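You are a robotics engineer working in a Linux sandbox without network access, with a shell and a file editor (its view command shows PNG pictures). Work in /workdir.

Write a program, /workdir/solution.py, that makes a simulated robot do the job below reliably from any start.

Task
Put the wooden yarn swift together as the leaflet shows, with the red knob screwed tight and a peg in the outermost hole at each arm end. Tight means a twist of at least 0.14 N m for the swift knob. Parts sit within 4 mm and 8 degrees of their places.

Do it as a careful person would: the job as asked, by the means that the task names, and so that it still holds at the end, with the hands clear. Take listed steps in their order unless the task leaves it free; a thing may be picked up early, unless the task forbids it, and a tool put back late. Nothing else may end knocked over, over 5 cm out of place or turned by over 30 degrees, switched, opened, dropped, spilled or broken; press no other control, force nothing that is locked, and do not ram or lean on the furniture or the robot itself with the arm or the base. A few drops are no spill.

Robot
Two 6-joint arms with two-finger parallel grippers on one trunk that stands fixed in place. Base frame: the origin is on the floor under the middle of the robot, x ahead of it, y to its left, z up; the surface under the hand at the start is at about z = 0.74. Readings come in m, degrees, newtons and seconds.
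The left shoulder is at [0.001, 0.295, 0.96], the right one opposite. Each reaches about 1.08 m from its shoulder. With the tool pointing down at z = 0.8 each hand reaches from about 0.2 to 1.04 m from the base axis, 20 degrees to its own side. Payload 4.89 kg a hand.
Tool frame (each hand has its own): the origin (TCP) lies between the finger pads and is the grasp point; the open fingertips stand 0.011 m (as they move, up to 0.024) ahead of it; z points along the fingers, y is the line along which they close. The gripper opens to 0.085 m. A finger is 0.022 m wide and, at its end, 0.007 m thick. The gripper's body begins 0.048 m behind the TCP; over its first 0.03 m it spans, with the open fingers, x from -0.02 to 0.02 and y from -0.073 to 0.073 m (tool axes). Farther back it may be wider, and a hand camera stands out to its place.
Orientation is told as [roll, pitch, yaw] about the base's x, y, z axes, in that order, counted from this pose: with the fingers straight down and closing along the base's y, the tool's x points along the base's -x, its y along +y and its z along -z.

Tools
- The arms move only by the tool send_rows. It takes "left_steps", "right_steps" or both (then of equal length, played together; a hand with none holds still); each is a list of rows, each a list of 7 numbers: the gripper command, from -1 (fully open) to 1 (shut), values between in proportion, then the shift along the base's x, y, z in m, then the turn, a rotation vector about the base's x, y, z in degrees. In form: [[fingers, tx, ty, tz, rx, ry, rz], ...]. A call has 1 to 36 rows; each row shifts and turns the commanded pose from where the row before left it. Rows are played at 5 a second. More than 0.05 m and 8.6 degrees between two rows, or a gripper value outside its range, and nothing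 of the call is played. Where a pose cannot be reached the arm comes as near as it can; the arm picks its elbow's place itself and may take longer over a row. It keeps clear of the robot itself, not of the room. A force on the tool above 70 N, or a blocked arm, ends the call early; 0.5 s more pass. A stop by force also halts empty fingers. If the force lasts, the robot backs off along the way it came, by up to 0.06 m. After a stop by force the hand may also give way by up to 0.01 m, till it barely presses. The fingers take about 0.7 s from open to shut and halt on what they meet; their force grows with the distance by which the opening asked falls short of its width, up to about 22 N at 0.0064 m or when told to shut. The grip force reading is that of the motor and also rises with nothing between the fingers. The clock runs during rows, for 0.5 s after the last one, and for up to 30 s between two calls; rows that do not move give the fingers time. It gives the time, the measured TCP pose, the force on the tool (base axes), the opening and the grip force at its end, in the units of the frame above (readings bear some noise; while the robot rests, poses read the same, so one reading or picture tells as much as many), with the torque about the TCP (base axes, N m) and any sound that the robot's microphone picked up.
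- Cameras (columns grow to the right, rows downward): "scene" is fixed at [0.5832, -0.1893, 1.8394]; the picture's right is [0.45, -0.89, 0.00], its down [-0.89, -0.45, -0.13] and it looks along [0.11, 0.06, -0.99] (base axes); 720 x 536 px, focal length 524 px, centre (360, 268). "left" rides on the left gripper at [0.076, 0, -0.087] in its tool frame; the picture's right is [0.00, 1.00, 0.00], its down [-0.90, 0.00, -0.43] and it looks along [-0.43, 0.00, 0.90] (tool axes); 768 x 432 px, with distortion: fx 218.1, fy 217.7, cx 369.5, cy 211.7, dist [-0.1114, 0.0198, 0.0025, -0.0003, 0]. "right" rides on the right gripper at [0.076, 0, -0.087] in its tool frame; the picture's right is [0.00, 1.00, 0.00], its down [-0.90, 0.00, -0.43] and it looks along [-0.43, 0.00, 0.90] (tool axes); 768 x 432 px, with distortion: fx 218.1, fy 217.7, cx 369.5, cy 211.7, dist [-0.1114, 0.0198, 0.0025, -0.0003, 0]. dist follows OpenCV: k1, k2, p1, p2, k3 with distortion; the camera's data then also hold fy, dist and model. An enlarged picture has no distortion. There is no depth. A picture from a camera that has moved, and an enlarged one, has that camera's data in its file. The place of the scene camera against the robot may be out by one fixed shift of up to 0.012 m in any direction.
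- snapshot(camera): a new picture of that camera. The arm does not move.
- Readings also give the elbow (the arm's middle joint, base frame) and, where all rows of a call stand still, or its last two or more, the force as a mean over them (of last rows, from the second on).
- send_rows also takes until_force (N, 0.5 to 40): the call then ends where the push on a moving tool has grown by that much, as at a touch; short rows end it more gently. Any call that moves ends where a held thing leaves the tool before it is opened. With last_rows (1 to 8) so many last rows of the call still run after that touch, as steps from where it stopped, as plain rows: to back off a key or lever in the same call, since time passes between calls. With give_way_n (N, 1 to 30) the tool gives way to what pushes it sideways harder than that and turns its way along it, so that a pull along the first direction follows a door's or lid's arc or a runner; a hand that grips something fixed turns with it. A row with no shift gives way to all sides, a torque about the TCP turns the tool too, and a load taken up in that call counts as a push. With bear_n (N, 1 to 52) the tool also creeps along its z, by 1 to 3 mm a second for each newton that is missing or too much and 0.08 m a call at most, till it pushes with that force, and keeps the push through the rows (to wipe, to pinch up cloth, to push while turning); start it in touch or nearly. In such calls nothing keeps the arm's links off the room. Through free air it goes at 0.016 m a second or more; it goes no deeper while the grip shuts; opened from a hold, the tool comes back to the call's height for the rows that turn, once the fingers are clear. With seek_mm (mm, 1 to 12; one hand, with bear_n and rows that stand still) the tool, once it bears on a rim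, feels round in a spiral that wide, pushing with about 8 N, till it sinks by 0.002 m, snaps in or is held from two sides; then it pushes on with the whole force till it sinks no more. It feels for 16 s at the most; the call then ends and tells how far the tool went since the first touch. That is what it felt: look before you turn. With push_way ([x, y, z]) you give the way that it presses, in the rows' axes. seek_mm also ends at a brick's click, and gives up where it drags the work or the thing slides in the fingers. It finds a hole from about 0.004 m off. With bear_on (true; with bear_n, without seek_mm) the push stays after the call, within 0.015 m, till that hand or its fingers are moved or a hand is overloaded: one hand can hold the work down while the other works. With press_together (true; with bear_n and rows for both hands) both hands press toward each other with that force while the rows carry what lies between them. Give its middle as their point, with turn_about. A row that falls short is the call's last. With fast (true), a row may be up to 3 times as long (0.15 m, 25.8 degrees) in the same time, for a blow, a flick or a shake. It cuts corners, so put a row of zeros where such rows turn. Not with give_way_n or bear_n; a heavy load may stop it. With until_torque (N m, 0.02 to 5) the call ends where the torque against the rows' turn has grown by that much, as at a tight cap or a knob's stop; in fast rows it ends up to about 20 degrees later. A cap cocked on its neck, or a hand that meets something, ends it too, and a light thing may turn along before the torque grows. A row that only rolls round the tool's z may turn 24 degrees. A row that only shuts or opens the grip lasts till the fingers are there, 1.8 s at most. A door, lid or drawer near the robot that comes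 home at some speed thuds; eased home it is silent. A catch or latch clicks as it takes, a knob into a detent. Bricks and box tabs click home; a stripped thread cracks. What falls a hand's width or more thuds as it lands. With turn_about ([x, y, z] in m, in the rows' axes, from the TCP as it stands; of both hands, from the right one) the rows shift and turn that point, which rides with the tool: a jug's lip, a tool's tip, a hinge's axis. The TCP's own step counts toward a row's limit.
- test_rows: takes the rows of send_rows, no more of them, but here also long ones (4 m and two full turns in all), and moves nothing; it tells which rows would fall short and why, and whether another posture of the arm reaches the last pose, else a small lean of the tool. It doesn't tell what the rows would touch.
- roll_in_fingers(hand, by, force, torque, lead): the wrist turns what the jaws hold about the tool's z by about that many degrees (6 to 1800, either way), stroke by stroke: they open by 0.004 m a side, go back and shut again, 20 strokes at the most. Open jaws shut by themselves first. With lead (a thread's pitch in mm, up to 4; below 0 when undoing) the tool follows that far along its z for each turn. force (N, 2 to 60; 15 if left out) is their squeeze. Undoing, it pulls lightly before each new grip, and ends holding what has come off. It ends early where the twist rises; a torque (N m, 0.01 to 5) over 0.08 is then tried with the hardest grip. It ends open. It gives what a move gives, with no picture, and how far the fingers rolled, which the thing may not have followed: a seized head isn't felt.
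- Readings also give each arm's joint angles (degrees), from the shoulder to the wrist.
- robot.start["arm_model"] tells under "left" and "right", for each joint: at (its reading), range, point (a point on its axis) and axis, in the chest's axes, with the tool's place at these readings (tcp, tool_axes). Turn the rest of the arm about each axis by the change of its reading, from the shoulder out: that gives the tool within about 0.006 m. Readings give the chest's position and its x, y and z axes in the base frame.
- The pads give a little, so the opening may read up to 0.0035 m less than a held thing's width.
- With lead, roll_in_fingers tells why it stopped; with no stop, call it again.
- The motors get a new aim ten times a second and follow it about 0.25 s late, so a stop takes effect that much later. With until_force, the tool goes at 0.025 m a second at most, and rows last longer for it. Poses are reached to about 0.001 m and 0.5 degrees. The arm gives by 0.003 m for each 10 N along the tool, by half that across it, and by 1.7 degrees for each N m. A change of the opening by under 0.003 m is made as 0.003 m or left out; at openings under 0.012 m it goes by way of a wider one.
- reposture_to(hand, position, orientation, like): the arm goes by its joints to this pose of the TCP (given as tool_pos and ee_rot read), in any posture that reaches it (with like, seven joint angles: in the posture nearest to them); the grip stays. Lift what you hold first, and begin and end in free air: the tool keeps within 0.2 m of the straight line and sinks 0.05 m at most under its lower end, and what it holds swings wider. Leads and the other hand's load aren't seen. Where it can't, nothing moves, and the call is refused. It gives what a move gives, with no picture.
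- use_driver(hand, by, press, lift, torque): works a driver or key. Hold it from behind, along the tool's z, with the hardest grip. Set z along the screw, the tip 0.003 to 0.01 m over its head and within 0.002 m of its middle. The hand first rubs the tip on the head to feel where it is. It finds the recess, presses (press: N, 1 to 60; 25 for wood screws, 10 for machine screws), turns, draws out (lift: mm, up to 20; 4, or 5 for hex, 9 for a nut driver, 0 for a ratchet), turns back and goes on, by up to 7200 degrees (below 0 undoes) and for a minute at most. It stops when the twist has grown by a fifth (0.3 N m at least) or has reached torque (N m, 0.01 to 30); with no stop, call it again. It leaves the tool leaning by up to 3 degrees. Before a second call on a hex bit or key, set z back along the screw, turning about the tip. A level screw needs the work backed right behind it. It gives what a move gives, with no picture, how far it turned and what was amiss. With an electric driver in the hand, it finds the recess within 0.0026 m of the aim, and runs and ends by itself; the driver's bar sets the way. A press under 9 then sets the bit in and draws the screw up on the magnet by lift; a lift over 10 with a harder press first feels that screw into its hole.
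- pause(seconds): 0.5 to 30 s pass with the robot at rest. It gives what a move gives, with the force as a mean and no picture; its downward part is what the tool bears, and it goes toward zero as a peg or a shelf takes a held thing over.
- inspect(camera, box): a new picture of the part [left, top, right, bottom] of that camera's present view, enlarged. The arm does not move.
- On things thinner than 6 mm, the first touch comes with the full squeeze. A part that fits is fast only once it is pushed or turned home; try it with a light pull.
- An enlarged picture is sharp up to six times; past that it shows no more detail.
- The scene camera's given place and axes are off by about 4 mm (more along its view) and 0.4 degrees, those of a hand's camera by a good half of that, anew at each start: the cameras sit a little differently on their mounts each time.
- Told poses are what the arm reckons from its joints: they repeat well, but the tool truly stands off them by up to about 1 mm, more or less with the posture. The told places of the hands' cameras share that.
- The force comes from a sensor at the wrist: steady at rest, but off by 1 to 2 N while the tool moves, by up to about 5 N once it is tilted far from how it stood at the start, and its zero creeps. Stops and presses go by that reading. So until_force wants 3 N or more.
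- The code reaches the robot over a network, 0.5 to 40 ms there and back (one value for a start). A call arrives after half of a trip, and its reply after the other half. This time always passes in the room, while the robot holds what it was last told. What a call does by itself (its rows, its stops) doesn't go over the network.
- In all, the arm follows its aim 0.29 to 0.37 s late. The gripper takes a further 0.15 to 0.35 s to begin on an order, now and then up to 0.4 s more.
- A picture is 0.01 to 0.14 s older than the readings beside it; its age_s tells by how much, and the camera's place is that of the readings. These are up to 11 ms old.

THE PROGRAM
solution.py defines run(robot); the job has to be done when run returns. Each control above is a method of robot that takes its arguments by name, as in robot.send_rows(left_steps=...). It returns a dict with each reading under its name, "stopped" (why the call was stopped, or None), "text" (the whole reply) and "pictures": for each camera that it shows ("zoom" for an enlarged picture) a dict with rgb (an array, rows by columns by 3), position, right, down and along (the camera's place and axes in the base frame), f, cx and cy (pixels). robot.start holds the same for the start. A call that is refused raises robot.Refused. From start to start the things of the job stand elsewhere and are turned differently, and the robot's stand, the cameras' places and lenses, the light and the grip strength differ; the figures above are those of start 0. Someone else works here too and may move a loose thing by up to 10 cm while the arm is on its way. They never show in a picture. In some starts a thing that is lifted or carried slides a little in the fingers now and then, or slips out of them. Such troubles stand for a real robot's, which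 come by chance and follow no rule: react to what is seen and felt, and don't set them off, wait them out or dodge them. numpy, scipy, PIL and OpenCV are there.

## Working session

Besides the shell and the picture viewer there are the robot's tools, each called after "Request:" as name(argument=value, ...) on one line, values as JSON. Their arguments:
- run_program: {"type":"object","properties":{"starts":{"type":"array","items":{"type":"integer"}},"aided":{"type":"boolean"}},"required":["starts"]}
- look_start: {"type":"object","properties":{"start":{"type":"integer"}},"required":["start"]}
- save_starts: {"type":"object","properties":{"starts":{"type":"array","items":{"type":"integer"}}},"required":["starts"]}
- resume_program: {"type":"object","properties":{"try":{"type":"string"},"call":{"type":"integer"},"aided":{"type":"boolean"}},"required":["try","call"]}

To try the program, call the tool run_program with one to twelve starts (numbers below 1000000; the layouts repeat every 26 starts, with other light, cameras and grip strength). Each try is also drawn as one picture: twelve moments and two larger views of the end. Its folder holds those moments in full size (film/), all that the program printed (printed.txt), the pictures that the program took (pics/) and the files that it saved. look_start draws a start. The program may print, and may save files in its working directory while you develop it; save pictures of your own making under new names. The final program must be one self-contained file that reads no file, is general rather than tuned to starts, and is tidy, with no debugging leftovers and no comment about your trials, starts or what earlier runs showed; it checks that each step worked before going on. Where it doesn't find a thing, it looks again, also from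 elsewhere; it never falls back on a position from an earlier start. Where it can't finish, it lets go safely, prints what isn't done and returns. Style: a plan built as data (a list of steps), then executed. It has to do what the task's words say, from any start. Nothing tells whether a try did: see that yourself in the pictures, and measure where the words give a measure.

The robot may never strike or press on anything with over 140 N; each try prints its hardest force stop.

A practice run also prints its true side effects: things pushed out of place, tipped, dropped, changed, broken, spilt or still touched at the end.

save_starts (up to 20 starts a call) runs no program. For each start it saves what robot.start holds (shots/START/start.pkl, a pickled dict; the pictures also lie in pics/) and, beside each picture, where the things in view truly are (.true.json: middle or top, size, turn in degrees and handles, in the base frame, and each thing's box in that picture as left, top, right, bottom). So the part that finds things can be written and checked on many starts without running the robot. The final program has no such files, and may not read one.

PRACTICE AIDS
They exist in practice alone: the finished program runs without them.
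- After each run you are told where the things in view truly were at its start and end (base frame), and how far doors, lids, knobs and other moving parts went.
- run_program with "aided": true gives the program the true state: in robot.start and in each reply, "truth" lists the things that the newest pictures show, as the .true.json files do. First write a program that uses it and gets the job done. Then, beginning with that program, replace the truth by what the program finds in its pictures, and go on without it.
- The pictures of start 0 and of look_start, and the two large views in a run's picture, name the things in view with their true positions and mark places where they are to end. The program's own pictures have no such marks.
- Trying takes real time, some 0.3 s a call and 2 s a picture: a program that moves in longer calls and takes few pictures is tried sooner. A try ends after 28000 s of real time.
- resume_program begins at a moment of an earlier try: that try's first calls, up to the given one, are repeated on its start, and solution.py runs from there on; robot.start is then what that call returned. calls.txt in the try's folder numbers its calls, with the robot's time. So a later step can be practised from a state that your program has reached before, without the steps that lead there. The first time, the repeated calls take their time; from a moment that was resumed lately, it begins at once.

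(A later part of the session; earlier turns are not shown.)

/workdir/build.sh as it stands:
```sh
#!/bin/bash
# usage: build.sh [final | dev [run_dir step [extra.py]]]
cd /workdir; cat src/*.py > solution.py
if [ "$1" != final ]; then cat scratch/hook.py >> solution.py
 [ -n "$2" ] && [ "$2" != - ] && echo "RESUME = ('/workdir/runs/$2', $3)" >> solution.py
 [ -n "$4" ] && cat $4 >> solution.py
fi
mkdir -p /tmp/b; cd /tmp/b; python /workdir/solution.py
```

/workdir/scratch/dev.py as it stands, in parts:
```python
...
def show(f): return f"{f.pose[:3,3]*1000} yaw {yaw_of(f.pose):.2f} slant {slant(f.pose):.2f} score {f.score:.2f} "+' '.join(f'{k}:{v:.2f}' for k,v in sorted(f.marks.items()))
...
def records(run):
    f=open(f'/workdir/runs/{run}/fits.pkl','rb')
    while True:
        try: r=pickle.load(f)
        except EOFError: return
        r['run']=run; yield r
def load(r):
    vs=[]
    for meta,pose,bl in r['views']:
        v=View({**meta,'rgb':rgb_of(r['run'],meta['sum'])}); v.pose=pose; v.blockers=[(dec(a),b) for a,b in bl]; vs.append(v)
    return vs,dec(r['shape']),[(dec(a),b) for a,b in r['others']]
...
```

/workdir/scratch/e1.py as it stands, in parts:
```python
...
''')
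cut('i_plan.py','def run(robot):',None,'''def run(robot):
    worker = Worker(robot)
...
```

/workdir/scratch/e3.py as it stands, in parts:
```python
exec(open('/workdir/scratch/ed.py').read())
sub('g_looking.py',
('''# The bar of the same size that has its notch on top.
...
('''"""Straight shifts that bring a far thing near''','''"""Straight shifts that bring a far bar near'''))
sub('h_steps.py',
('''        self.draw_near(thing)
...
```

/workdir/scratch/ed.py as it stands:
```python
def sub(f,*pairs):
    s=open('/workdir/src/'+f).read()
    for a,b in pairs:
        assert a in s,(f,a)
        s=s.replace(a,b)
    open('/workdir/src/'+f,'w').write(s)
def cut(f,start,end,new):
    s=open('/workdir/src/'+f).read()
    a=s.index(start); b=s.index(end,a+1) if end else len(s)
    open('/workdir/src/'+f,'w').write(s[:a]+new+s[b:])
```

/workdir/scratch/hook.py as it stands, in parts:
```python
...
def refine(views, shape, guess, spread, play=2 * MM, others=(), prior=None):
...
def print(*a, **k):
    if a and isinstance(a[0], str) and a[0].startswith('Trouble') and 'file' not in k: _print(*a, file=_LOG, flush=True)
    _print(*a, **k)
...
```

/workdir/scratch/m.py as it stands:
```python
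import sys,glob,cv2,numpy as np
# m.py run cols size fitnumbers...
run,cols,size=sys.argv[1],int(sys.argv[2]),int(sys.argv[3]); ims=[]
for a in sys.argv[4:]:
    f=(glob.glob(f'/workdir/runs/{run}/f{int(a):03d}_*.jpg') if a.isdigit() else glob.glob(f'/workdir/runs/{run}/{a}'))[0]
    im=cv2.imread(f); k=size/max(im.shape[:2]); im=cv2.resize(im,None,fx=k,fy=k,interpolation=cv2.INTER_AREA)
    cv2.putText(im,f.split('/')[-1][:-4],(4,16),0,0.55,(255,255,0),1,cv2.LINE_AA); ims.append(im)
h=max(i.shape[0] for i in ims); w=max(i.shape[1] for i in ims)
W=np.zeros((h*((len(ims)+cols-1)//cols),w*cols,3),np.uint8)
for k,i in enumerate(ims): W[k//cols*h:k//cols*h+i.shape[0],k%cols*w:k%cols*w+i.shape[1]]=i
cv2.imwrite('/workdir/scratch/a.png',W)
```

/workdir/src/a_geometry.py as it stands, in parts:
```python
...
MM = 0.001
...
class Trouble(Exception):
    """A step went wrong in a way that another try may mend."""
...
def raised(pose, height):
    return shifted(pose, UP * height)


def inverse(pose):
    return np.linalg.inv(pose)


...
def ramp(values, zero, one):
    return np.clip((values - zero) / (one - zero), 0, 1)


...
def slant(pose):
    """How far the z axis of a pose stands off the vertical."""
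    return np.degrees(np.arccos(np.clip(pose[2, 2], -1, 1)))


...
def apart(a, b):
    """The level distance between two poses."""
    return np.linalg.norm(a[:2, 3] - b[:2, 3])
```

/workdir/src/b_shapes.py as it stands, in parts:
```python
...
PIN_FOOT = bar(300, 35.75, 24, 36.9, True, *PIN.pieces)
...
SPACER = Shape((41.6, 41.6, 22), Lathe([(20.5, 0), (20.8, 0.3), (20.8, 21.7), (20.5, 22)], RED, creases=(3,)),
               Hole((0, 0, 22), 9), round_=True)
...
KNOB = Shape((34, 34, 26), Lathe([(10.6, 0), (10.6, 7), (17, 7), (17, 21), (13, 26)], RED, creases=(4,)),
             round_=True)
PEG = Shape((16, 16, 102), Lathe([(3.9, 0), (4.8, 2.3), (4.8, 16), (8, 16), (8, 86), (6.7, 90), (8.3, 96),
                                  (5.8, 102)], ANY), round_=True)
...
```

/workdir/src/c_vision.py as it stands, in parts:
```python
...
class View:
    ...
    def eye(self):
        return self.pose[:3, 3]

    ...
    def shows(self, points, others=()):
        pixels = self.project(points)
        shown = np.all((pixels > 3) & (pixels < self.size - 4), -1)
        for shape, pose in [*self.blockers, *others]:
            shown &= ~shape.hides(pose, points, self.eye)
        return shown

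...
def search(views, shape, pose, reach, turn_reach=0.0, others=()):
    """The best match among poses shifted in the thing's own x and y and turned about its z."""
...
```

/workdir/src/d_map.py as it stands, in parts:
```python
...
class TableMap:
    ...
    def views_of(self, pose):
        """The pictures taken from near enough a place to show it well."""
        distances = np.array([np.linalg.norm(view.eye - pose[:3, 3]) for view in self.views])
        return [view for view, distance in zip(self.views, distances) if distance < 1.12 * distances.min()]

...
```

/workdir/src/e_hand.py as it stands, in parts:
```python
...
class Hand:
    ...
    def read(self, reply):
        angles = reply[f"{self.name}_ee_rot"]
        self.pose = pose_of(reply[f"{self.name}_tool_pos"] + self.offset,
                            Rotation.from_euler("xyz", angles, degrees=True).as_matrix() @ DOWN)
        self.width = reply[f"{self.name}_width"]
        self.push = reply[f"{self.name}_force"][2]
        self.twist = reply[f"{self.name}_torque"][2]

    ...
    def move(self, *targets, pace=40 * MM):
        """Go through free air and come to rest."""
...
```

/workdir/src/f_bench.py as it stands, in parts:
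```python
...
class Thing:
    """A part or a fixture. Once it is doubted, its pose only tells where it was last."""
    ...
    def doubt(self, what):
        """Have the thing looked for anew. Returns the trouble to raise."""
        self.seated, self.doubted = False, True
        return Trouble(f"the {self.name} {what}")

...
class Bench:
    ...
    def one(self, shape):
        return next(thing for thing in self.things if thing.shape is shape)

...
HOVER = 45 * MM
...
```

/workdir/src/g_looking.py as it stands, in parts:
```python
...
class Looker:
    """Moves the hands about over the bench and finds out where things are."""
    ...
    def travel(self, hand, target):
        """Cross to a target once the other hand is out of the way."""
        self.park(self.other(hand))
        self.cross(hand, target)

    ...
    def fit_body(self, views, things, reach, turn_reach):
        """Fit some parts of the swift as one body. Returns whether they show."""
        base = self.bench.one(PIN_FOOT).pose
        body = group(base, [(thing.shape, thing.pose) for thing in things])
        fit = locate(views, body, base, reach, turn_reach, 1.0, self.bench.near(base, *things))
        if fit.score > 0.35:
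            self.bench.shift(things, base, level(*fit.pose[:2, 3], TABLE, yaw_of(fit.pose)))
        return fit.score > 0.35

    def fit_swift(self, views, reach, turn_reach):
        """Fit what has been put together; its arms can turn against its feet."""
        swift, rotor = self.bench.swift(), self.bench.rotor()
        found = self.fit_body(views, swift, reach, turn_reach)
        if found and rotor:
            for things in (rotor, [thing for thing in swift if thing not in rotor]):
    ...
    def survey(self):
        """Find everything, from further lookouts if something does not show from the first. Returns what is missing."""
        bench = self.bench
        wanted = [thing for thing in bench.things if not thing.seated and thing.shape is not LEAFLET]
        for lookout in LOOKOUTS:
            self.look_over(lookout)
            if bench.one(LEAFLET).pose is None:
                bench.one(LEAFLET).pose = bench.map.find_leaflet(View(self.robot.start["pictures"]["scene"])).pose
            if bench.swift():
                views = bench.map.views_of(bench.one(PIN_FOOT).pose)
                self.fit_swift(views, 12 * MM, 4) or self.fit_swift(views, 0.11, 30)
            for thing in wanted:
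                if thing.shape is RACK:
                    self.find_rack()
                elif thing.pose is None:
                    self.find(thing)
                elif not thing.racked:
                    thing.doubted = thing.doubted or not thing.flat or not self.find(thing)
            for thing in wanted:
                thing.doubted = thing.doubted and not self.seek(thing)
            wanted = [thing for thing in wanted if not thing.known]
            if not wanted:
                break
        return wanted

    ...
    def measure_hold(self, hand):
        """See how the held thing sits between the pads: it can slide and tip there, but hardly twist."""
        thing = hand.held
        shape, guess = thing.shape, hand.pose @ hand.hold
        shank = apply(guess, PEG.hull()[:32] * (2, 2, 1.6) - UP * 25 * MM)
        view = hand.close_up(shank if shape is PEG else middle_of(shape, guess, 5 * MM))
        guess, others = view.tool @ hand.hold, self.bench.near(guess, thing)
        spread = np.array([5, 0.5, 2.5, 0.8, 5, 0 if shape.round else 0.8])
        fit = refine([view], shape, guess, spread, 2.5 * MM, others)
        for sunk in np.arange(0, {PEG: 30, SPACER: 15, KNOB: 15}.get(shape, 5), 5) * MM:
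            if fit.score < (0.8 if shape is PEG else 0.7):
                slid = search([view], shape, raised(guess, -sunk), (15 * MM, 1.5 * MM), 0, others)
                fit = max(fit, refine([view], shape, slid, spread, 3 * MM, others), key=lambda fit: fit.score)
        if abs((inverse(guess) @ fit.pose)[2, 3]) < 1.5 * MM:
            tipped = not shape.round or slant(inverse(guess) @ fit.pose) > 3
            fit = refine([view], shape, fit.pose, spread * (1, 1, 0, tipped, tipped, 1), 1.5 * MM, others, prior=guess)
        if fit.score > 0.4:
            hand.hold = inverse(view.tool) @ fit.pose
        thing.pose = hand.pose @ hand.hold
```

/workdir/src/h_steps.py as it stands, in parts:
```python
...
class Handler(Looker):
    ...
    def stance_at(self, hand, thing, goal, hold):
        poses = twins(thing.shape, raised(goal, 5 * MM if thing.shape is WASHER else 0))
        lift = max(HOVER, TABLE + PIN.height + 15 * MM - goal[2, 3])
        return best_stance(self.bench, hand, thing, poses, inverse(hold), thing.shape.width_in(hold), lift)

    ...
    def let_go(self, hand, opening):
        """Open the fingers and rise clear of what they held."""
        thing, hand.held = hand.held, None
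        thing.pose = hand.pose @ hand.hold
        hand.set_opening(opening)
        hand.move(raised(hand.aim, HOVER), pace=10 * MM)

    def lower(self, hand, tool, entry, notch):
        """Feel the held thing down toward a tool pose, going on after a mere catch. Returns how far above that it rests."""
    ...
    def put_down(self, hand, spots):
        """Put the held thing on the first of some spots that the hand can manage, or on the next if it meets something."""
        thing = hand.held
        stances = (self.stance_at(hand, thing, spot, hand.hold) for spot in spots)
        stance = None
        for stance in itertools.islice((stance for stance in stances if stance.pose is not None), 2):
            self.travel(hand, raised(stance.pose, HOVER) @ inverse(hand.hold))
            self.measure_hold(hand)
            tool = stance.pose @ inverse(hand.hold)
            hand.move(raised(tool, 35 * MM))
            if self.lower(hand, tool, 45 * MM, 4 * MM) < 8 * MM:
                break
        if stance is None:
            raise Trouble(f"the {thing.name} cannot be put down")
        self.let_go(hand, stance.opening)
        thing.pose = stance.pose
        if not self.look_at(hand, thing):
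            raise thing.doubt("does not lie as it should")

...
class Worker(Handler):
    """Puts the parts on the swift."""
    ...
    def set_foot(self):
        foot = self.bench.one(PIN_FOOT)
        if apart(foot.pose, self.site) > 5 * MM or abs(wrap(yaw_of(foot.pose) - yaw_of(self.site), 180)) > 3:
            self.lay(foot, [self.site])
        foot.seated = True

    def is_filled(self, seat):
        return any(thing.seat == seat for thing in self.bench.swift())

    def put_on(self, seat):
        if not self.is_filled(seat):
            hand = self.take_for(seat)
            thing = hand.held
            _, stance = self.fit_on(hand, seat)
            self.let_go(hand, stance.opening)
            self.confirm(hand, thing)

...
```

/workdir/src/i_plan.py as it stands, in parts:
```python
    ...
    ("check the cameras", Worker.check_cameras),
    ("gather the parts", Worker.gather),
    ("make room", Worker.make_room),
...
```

```bash
cd /workdir && cp -r src backups/src_057 && cat > /tmp/e.py <<'E'
exec(open('/workdir/scratch/ed.py').read())
sub('g_looking.py',
('''        """Fit some parts of the swift as one body. Returns whether they show."""''','''        """Fit some parts of the swift as one body. Returns how well they show."""'''),
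('''        return fit.score > 0.35

    def fit_swift(self, views, reach, turn_reach):
        """Fit what has been put together; its arms can turn against its feet."""
        swift, rotor = self.bench.swift(), self.bench.rotor()
        found = self.fit_body(views, swift, reach, turn_reach)
''','''        return fit.score

    def fit_swift(self, views, reach, turn_reach):
        """Fit what has been put together; its arms can turn against its feet. Returns whether it shows."""
        swift, rotor = self.bench.swift(), self.bench.rotor()
        found = self.fit_body(views, swift, reach, turn_reach) > (0.35 if len(swift) > 1 else 0.6)
'''),
('''        bench = self.bench
        wanted =''','''        bench, foot = self.bench, self.bench.one(PIN_FOOT)
        wanted ='''),
('''                views = bench.map.views_of(bench.one(PIN_FOOT).pose)
                self.fit_swift(views, 12 * MM, 4) or self.fit_swift(views, 0.11, 30)
''','''                views = bench.map.views_of(foot.pose)
                if not (self.fit_swift(views, 12 * MM, 4) or self.fit_swift(views, 0.11, 30)) and bench.swift() == [foot]:
                    foot.doubt("has been upset")
                    wanted.insert(0, foot)
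'''))
cut('g_looking.py','''        spread = np.array([5, 0.5, 2.5''','''        if fit.score > 0.4:
            hand.hold''','''        spread = np.array([5, 0.5, 2.5, 0.8, 5, 0 if shape.round else 0.8])

        def merit(fit):
            """Sliding down and shifting across look much alike to the camera, and the first is likelier."""
            return fit.score - 0.12 * ramp(apart(fit.pose, guess), MM, 2.2 * MM)

        fit = refine([view], shape, guess, spread, 2.5 * MM, others)
        for sunk in np.arange(0, {PEG: 30, SPACER: 15, KNOB: 15}.get(shape, 5), 5) * MM:
            if merit(fit) < (0.8 if shape is PEG else 0.7):
                slid = search([view], shape, raised(guess, -sunk), (15 * MM, 1.5 * MM), 0, others)
                fit = max(fit, refine([view], shape, slid, spread, 3 * MM, others), key=merit)
        if abs((inverse(guess) @ fit.pose)[2, 3]) < 1.5 * MM:
            tipped = not shape.round or slant(inverse(guess) @ fit.pose) > 3
            firm = refine([view], shape, fit.pose, spread * (1, 1, 0, tipped, tipped, 1), 1.5 * MM, others, prior=guess)
            fit = firm if shape.round or firm.score > fit.score - 0.1 else fit
''')
cut('h_steps.py','''        stances = (self.stance_at(hand, thing, spot''','''        self.let_go(hand, stance.opening)
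        thing.pose = stance.pose''','''        stances = (self.stance_at(hand, thing, spot, hand.hold) for spot in spots)
        tries = 0
        for tries, stance in enumerate(itertools.islice((stance for stance in stances if stance.pose is not None), 2), 1):
            self.travel(hand, raised(stance.pose, HOVER) @ inverse(hand.hold))
            self.measure_hold(hand)
            tool = stance.pose @ inverse(hand.hold)
            hand.move(raised(tool, 35 * MM))
            if self.lower(hand, tool, 45 * MM, 4 * MM) < 6 * MM:
                break
        else:
            if tries < 2:
                raise Trouble(f"the {thing.name} cannot be put down there")
''')
sub('h_steps.py',('''    def put_on(self, seat):
        if not self.is_filled(seat):''','''    def put_on(self, seat):
        if not self.bench.swift():
            self.set_foot()
        if not self.is_filled(seat):'''))
sub('i_plan.py',('''    ("gather the parts"''','''    ("see where the parts lie now", Worker.find_parts),
    ("gather the parts"'''))
E
python /tmp/e.py; cat > scratch/t42.py <<'E'
exec(open('/workdir/scratch/dev.py').read())
class H: pass
import re
L=Looker.__new__(Looker)
for run in sys.argv[1:]:
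    rs=[r for r in records(run) if r['caller']=='measure_hold']
    by={}
    for r in rs: by.setdefault(r['views'][0][0]['sum'],[]).append(r)
    for g in by.values():
        r=g[0]; 
        if len(g)<=2 and g[-1]['fit'][1]>g[0]['fit'][1]-0.1 and g[0]['fit'][1]>0.8 and apart(g[0]['fit'][0],r['guess'])<MM: continue
        vs,sh,ot=load(r); v=vs[0]; v.tool=np.eye(4)
        h=H(); h.held=Thing('x',sh); h.pose=np.eye(4); h.hold=r['guess']; h.close_up=lambda p:v
        L.bench=H(); L.bench.near=lambda *a:ot
        L.measure_hold(h)
        pinned=g[-1]['spread'][2]==0
        old=g[-1]['fit'][0] if pinned else max(g,key=lambda r:r['fit'][1])['fit'][0]
        d=lambda p:(np.round((inverse(r['guess'])@p)[:3,3]*1000,1).tolist(),round(slant(inverse(r['guess'])@p),1))
        print(run,r['n'],r['shape'],[round(x['fit'][1],2) for x in g],'old',d(old),'new',d(h.hold),'***' if np.abs(old-h.hold).max()>3e-4 else '',flush=True)
E
(python scratch/t42.py $(cd runs; ls -d 057*) > /tmp/a.txt &  python scratch/t42.py $(cd runs; ls -d 056*) > /tmp/b.txt; wait); cat /tmp/a.txt /tmp/b.txt | wc -l;  cat /tmp/a.txt /tmp/b.txt | grep '\*\*\*'
```

```text
92
057_start56 68 CROSS_FOOT [0.96, 0.75] old ([-1.0, -0.1, 0.0], np.float64(2.4)) new ([-0.5, -0.3, 1.2], np.float64(0.4)) ***
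057_start56 76 CROSS_FOOT [0.28, 0.35, 0.3] old ([1.7, 0.0, 0.0], np.float64(0.8)) new ([0.0, 0.0, 0.0], np.float64(0.0)) ***
057_start56 81 CROSS_FOOT [0.41, 0.42, 0.41] old ([2.6, -0.0, 0.0], np.float64(1.6)) new ([-0.8, -0.1, 0.0], np.float64(0.1)) ***
057_start56 114 CROSS_FOOT [0.89, 0.71] old ([-0.6, 0.1, -0.0], np.float64(2.8)) new ([-0.4, -0.0, 1.0], np.float64(1.4)) ***
056_start45 66 LOWER_ARM [0.91, 0.74] old ([0.6, 0.4, 0.0], np.float64(0.3)) new ([1.4, 0.7, -1.3], np.float64(1.2)) ***
056_start45 74 CROSS_FOOT [1.0, 0.77] old ([-1.3, 0.4, 0.0], np.float64(2.5)) new ([-1.0, 0.6, 1.1], np.float64(0.8)) ***
056_start49 96 PIN_FOOT [0.94, 0.84] old ([0.0, -0.2, 0.0], np.float64(1.3)) new ([-0.3, -0.3, -0.8], np.float64(0.4)) ***
056_start49 130 LOWER_ARM [0.82, 0.7] old ([-0.3, -0.5, -0.0], np.float64(0.5)) new ([-0.3, -0.5, 0.4], np.float64(0.3)) ***
```

```bash
cd /workdir && grep PEG /tmp/a.txt /tmp/b.txt | sed 's/np.float64//g' | cut -c1-190; python scratch/m.py 057_start61 3 620 174 175 176 209 215 220
```

```text
/tmp/a.txt:057_start52 167 PEG [0.91, 0.76] old ([1.1, 0.8, 0.0], (0.0)) new ([1.1, 0.8, 0.0], (0.0)) 
/tmp/a.txt:057_start52 175 PEG [0.96, 0.72] old ([0.7, 0.6, 0.0], (0.0)) new ([0.7, 0.6, 0.0], (0.0)) 
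/tmp/a.txt:057_start52 183 PEG [0.91, 0.82] old ([-0.1, 0.7, 0.0], (0.0)) new ([-0.1, 0.7, 0.0], (0.0)) 
/tmp/a.txt:057_start52 191 PEG [0.92, 0.81] old ([0.4, 1.0, 0.0], (0.0)) new ([0.4, 1.0, 0.0], (0.0)) 
/tmp/a.txt:057_start53 167 PEG [0.91, 0.65] old ([-0.7, -0.5, 0.0], (0.0)) new ([-0.7, -0.5, 0.0], (0.0)) 
/tmp/a.txt:057_start53 175 PEG [0.92, 0.69] old ([-0.4, -0.5, 0.0], (0.0)) new ([-0.4, -0.5, 0.0], (0.0)) 
/tmp/a.txt:057_start53 194 PEG [0.77, 0.78, 0.78, 0.78, 0.78, 0.73, 0.76, 0.76] old ([-0.4, -0.5, 0.0], (0.0)) new ([-0.4, -0.5, 0.0], (0.0)) 
/tmp/a.txt:057_start53 204 PEG [0.94, 0.84] old ([0.3, 0.0, -0.0], (0.0)) new ([0.3, 0.0, -0.0], (0.0)) 
/tmp/a.txt:057_start54 165 PEG [0.91, 0.63] old ([-0.5, -0.4, 0.0], (0.0)) new ([-0.5, -0.4, 0.0], (0.0)) 
/tmp/a.txt:057_start55 152 PEG [0.97, 0.86] old ([0.4, 0.1, 0.0], (0.0)) new ([0.4, 0.1, 0.0], (0.0)) 
/tmp/a.txt:057_start57 248 PEG [0.81, 0.87] old ([-0.9, -0.3, -0.0], (0.0)) new ([-0.9, -0.3, -0.0], (0.0)) 
/tmp/a.txt:057_start57 256 PEG [0.78, 0.73, 0.85] old ([1.3, -0.4, -4.0], (1.0)) new ([1.3, -0.4, -4.0], (1.0)) 
/tmp/a.txt:057_start57 265 PEG [0.93, 0.78] old ([-0.6, -0.4, 0.0], (0.0)) new ([-0.6, -0.4, 0.0], (0.0)) 
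/tmp/a.txt:057_start58 178 PEG [0.89, 0.7] old ([-0.9, -0.6, 0.0], (0.0)) new ([-0.9, -0.6, 0.0], (0.0)) 
/tmp/a.txt:057_start59 199 PEG [0.86] old ([1.1, 0.1, -1.5], (0.6)) new ([1.1, 0.1, -1.5], (0.6)) 
/tmp/a.txt:057_start60 196 PEG [0.89, 0.9] old ([-0.7, -0.2, 0.0], (0.0)) new ([-0.7, -0.2, 0.0], (0.0)) 
/tmp/a.txt:057_start61 166 PEG [0.97] old ([1.3, -0.1, -1.5], (0.7)) new ([1.3, -0.1, -1.5], (0.7)) 
/tmp/a.txt:057_start61 174 PEG [0.69, 0.71, 0.8] old ([1.5, -0.2, -4.7], (1.5)) new ([1.5, -0.2, -4.7], (1.5)) 
/tmp/a.txt:057_start61 178 PEG [0.77, 0.73, 0.66, 0.55, 0.63, 0.58, 0.49, 0.79] old ([-0.0, 0.0, 0.0], (0.0)) new ([-0.0, 0.0, 0.0], (0.0)) 
/tmp/a.txt:057_start61 187 PEG [0.74, 0.83, 0.83] old ([-0.1, -0.0, 0.0], (0.0)) new ([-0.1, -0.0, 0.0], (0.0)) 
/tmp/a.txt:057_start61 191 PEG [0.69, 0.67, 0.77, 0.52, 0.37, 0.53, 0.46] old ([0.3, -0.2, -2.0], (2.8)) new ([0.3, -0.2, -2.0], (2.8)) 
/tmp/a.txt:057_start61 209 PEG [0.49, 0.48, 0.59, 0.57, 0.74, 0.7, 0.9] old ([-0.2, -0.4, -26.8], (0.4)) new ([-0.2, -0.4, -26.8], (0.4)) 
/tmp/a.txt:057_start62 161 PEG [0.87, 0.67] old ([-0.0, -0.5, 0.0], (0.0)) new ([-0.0, -0.5, 0.0], (0.0)) 
/tmp/a.txt:057_start62 169 PEG [0.91, 0.77] old ([0.4, -0.2, -0.0], (0.0)) new ([0.4, -0.2, -0.0], (0.0)) 
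/tmp/a.txt:057_start62 177 PEG [0.72, 0.92, 0.78] old ([-0.7, -0.3, 0.0], (0.0)) new ([-0.7, -0.3, 0.0], (0.0)) 
/tmp/b.txt:056_start40 174 PEG [0.94, 0.82] old ([0.1, -0.4, 0.0], (0.0)) new ([0.1, -0.4, 0.0], (0.0)) 
/tmp/b.txt:056_start40 186 PEG [0.95, 0.87] old ([-1.1, -0.7, 0.0], (0.0)) new ([-1.1, -0.7, 0.0], (0.0)) 
/tmp/b.txt:056_start40 202 PEG [0.91, 0.8] old ([-0.8, -0.3, 0.0], (0.0)) new ([-0.8, -0.3, 0.0], (0.0)) 
/tmp/b.txt:056_start41 167 PEG [0.94, 0.74] old ([-1.0, -0.3, 0.0], (0.0)) new ([-1.0, -0.3, 0.0], (0.0)) 
/tmp/b.txt:056_start44 155 PEG [0.86, 0.76] old ([1.0, -0.3, 0.0], (0.0)) new ([1.0, -0.3, 0.0], (0.0)) 
/tmp/b.txt:056_start45 157 PEG [0.88, 0.7] old ([-0.6, -0.2, 0.0], (0.0)) new ([-0.6, -0.2, 0.0], (0.0)) 
/tmp/b.txt:056_start45 169 PEG [0.9, 0.64] old ([-0.6, -0.6, 0.0], (0.0)) new ([-0.6, -0.6, 0.0], (0.0)) 
/tmp/b.txt:056_start45 181 PEG [0.92, 0.66] old ([-0.0, -0.5, 0.0], (0.0)) new ([-0.0, -0.5, 0.0], (0.0)) 
/tmp/b.txt:056_start45 189 PEG [0.92, 0.64] old ([-0.1, -0.8, 0.0], (0.0)) new ([-0.1, -0.8, 0.0], (0.0)) 
/tmp/b.txt:056_start46 181 PEG [0.88, 0.93] old ([0.5, 0.3, 0.0], (0.0)) new ([0.5, 0.3, 0.0], (0.0)) 
/tmp/b.txt:056_start47 164 PEG [0.89, 0.88] old ([0.7, 0.1, 0.0], (0.0)) new ([0.7, 0.1, 0.0], (0.0)) 
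/tmp/b.txt:056_start48 155 PEG [0.92, 0.67] old ([-0.5, -0.3, 0.0], (0.0)) new ([-0.5, -0.3, 0.0], (0.0)) 
/tmp/b.txt:056_start48 177 PEG [0.97, 0.97] old ([0.8, -0.1, 0.0], (0.0)) new ([0.8, -0.1, 0.0], (0.0)) 
/tmp/b.txt:056_start50 157 PEG [0.96, 0.97] old ([1.3, 0.1, 0.0], (0.0)) new ([1.3, 0.1, 0.0], (0.0)) 
/tmp/b.txt:056_start51 165 PEG [0.94, 0.84] old ([-0.6, -0.1, 0.0], (0.0)) new ([-0.6, -0.1, 0.0], (0.0)) 
```

View /workdir/scratch/a.png

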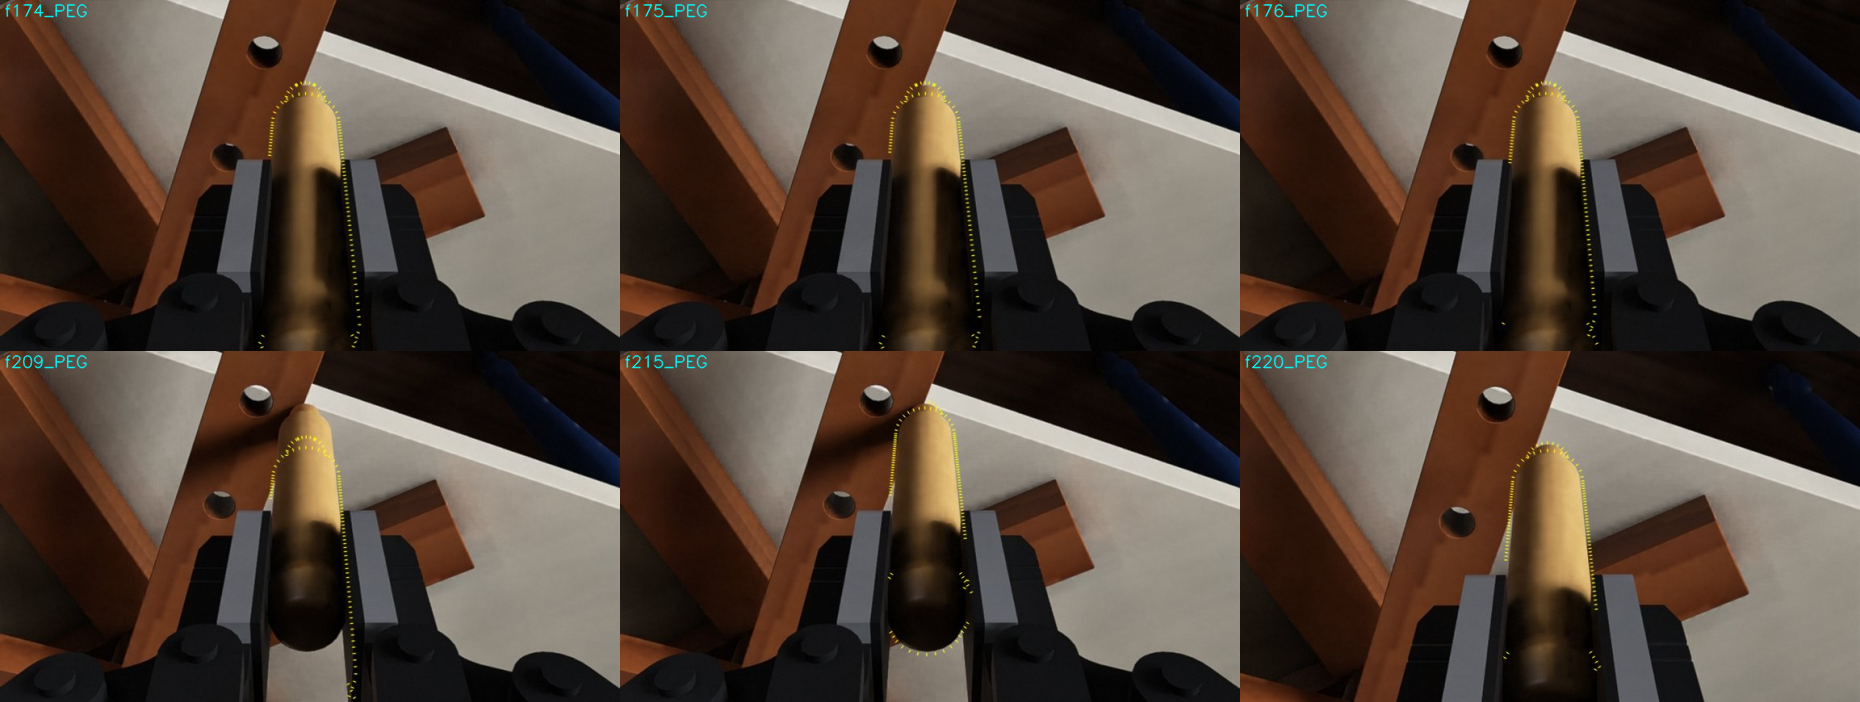

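```bash
cd /workdir && cat > /tmp/e.py <<'E'
exec(open('/workdir/scratch/ed.py').read())
sub('g_looking.py',('''            """Sliding down and shifting across look much alike to the camera, and the first is likelier."""
            return fit.score - 0.12 * ramp(apart(fit.pose, guess), MM, 2.2 * MM)''','''            """Sliding along the line of sight hardly shows, so a pose off the expected one has to fit clearly better."""
            return fit.score - 0.12 * ramp(np.linalg.norm((fit.pose - guess)[:3, 3]), 1.5 * MM, 3.5 * MM)'''))
E
python /tmp/e.py; (python scratch/t42.py $(cd runs; ls -d 057*) > /tmp/a.txt &  python scratch/t42.py $(cd runs; ls -d 056* 042*) > /tmp/b.txt; wait); cat /tmp/a.txt /tmp/b.txt | grep '\*\*\*' | sed 's/np.float64//g'; cat scratch/x_one.py; grep -n "RECOVER\|^==" runs/057_start56/log.txt
```

```text
057_start56 68 CROSS_FOOT [0.96, 0.75] old ([-1.0, -0.1, 0.0], (2.4)) new ([-0.5, -0.3, 1.2], (0.4)) ***
057_start56 76 CROSS_FOOT [0.28, 0.35, 0.3] old ([1.7, 0.0, 0.0], (0.8)) new ([0.0, 0.0, 0.0], (0.0)) ***
057_start56 81 CROSS_FOOT [0.41, 0.42, 0.41] old ([2.6, -0.0, 0.0], (1.6)) new ([-0.8, -0.1, 0.0], (0.1)) ***
057_start56 114 CROSS_FOOT [0.89, 0.71] old ([-0.6, 0.1, -0.0], (2.8)) new ([-0.4, -0.0, 1.0], (1.4)) ***
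057_start57 256 PEG [0.78, 0.73, 0.85] old ([1.3, -0.4, -4.0], (1.0)) new ([-0.3, -0.3, 0.0], (0.0)) ***
057_start60 120 LOWER_ARM [0.72] old ([0.2, -0.2, -3.0], (2.5)) new ([-0.4, -0.4, -2.4], (1.4)) ***
057_start61 174 PEG [0.69, 0.71, 0.8] old ([1.5, -0.2, -4.7], (1.5)) new ([-0.5, -0.4, -0.0], (0.0)) ***
042_start25 227 PEG [0.61, 0.38, 0.52] old ([-0.5, -0.2, 0.0], (0.0)) new ([0.5, -0.3, -24.6], (0.9)) ***
042_start25 230 PEG [0.58, 0.61, 0.37] old ([3.7, -0.1, -0.0], (0.0)) new ([0.3, 0.3, -25.5], (1.3)) ***
042_start25 233 PEG [0.61, 0.6, 0.59] old ([-0.6, 0.3, 0.0], (3.7)) new ([0.2, 0.4, -25.5], (1.3)) ***
042_start25 236 PEG [0.58, 0.58, 0.6] old ([0.4, 0.1, 0.0], (0.0)) new ([1.8, 0.0, -25.4], (1.1)) ***
042_start25 239 PEG [0.6, 0.6, 0.59] old ([-0.1, 0.0, -0.0], (0.0)) new ([0.9, -0.0, -25.2], (0.7)) ***
042_start25 242 PEG [0.6, 0.6, 0.58] old ([-0.1, -0.0, 0.0], (0.0)) new ([0.8, -0.0, -25.4], (0.7)) ***
042_start25 245 PEG [0.61, 0.62, 0.59] old ([-0.0, -0.0, -0.0], (0.0)) new ([1.0, 0.1, -25.7], (1.3)) ***
042_start25 248 PEG [0.6, 0.6, 0.6] old ([-0.0, 0.0, 0.0], (0.0)) new ([0.6, 0.1, -25.6], (0.9)) ***
042_start25 251 PEG [0.61, 0.61, 0.55] old ([0.4, -0.0, 0.0], (0.0)) new ([-2.1, 0.0, -22.4], (0.2)) ***
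042_start27 234 UPPER_ARM [0.98, 0.88] old ([-0.6, 0.1, 0.0], (1.4)) new ([-0.4, 0.1, 0.8], (0.1)) ***
042_start28 223 PEG [0.53, 0.53, 0.49] old ([8.8, -0.3, -0.0], (0.0)) new ([15.4, -0.6, -9.7], (9.4)) ***
042_start28 226 PEG [0.29, 0.35, 0.35] old ([8.2, -0.1, 0.0], (0.0)) new ([13.7, -0.0, -15.0], (0.9)) ***
042_start28 229 PEG [0.33, 0.37, 0.36] old ([9.5, -0.1, 0.0], (0.0)) new ([14.6, 0.0, -10.5], (11.9)) ***
042_start28 232 PEG [0.4, 0.37, 0.42] old ([2.7, -0.5, -0.0], (0.0)) new ([14.9, 0.1, -10.3], (13.2)) ***
042_start28 235 PEG [0.35, 0.42, 0.4] old ([7.0, 0.3, 0.0], (0.0)) new ([11.2, 0.8, -14.9], (1.3)) ***
042_start28 247 PEG [0.39, 0.35, 0.43] old ([0.0, 0.1, 0.0], (0.0)) new ([3.9, 0.1, -4.8], (14.7)) ***
042_start31 91 PIN_FOOT [0.98, 0.85] old ([0.3, -0.7, 0.0], (0.6)) new ([-0.2, -0.7, -0.4], (0.4)) ***
042_start4 68 PIN_FOOT [0.95, 0.82] old ([0.2, 0.1, -0.0], (0.5)) new ([-0.2, 0.1, -0.3], (0.4)) ***
042_start4 314 UPPER_ARM [0.94, 0.8] old ([-0.0, -0.1, 0.0], (1.9)) new ([0.4, -0.1, 1.1], (0.4)) ***
042_start7 320 PEG [0.23, 0.57, 0.58] old ([5.9, -0.2, -0.0], (0.0)) new ([14.8, -0.1, -16.4], (9.4)) ***
042_start7 326 PEG [0.65, 0.67, 0.58] old ([-0.1, 0.1, -0.0], (0.0)) new ([8.6, 0.1, -16.1], (9.6)) ***
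042_start7 329 PEG [0.62, 0.62, 0.55] old ([-0.1, -0.0, 0.0], (0.0)) new ([8.1, 0.3, -12.5], (10.0)) ***
042_start7 332 PEG [0.63, 0.63, 0.56] old ([-0.1, 0.0, 0.0], (0.0)) new ([8.5, 0.1, -16.1], (9.1)) ***
042_start7 335 PEG [0.6, 0.6, 0.58] old ([0.0, 0.0, -0.0], (0.0)) new ([8.5, 0.1, -16.0], (9.2)) ***
042_start7 338 PEG [0.59, 0.59, 0.58] old ([-0.1, 0.0, 0.0], (0.0)) new ([10.0, 0.2, -18.6], (11.0)) ***
042_start7 341 PEG [0.64, 0.64, 0.57] old ([-0.0, -0.0, 0.0], (0.0)) new ([8.5, 0.1, -16.0], (8.9)) ***
056_start42 113 UPPER_ARM [0.73] old ([0.7, 0.0, -4.4], (3.8)) new ([0.5, -0.2, -4.3], (3.5)) ***
056_start45 66 LOWER_ARM [0.91, 0.74] old ([0.6, 0.4, 0.0], (0.3)) new ([1.4, 0.7, -1.3], (1.2)) ***
056_start45 74 CROSS_FOOT [1.0, 0.77] old ([-1.3, 0.4, 0.0], (2.5)) new ([-1.0, 0.6, 1.1], (0.8)) ***
056_start49 96 PIN_FOOT [0.94, 0.84] old ([0.0, -0.2, 0.0], (1.3)) new ([-0.3, -0.3, -0.8], (0.4)) ***
056_start49 130 LOWER_ARM [0.82, 0.7] old ([-0.3, -0.5, -0.0], (0.5)) new ([-0.3, -0.5, 0.4], (0.3)) ***
def before(w, k):
    if _DONE: return 'stop'
1:== 0 find the parts (call 0, t 0, real 0)
46:== 1 check the cameras (call 12, t 10.1, real 51)
111:== 2 gather the parts (call 38, t 77.5, real 112)
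127:== 3 make room (call 50, t 109.5, real 134)
128:== 4 set out the foot with the pin (call 50, t 109.5, real 134)
151:== 5 lay the cross foot over it (call 65, t 139.9, real 158)
229:== RECOVER call 113 t 283.8
370:== RECOVER call 186 t 510.9
507:== RECOVER call 261 t 752.3
579:== RECOVER call 296 t 835.4
```

```bash
cd /workdir && mkdir -p runs/x56 && cp runs/057_start56/start.pkl runs/x56/ && python - <<'E'
import pickle
for a,b in (('4','5'),('rec113','rec113'),('rec186','rec186'),('rec296','rec296')):
    s=pickle.load(open(f'/workdir/runs/057_start56/state{a}.pkl','rb')); s['step']+=1; pickle.dump(s,open(f'/workdir/runs/x56/state{b}.pkl','wb'))
E
cat > scratch/x_to7.py <<'E'
def before(w, k):
    if k >= 7: return 'stop'
E
./build.sh dev x56 5 scratch/x_to7.py
```

```text
(no output)
```

Request:
resume_program(try="runs/057_start56", call=50)

```text
start 56: the program ran to its end; ended at 322 s after 107 calls; force stops 0; side effects: none; picture: runs/058_start56/film.png
truly, at the start (base frame, m): 
truly, at the end (base frame, m): 
Trouble: the pin foot cannot be put down there
== RECOVER call 62 t 135.9
== end 18 (call 152, t 309.7, real 191)
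```

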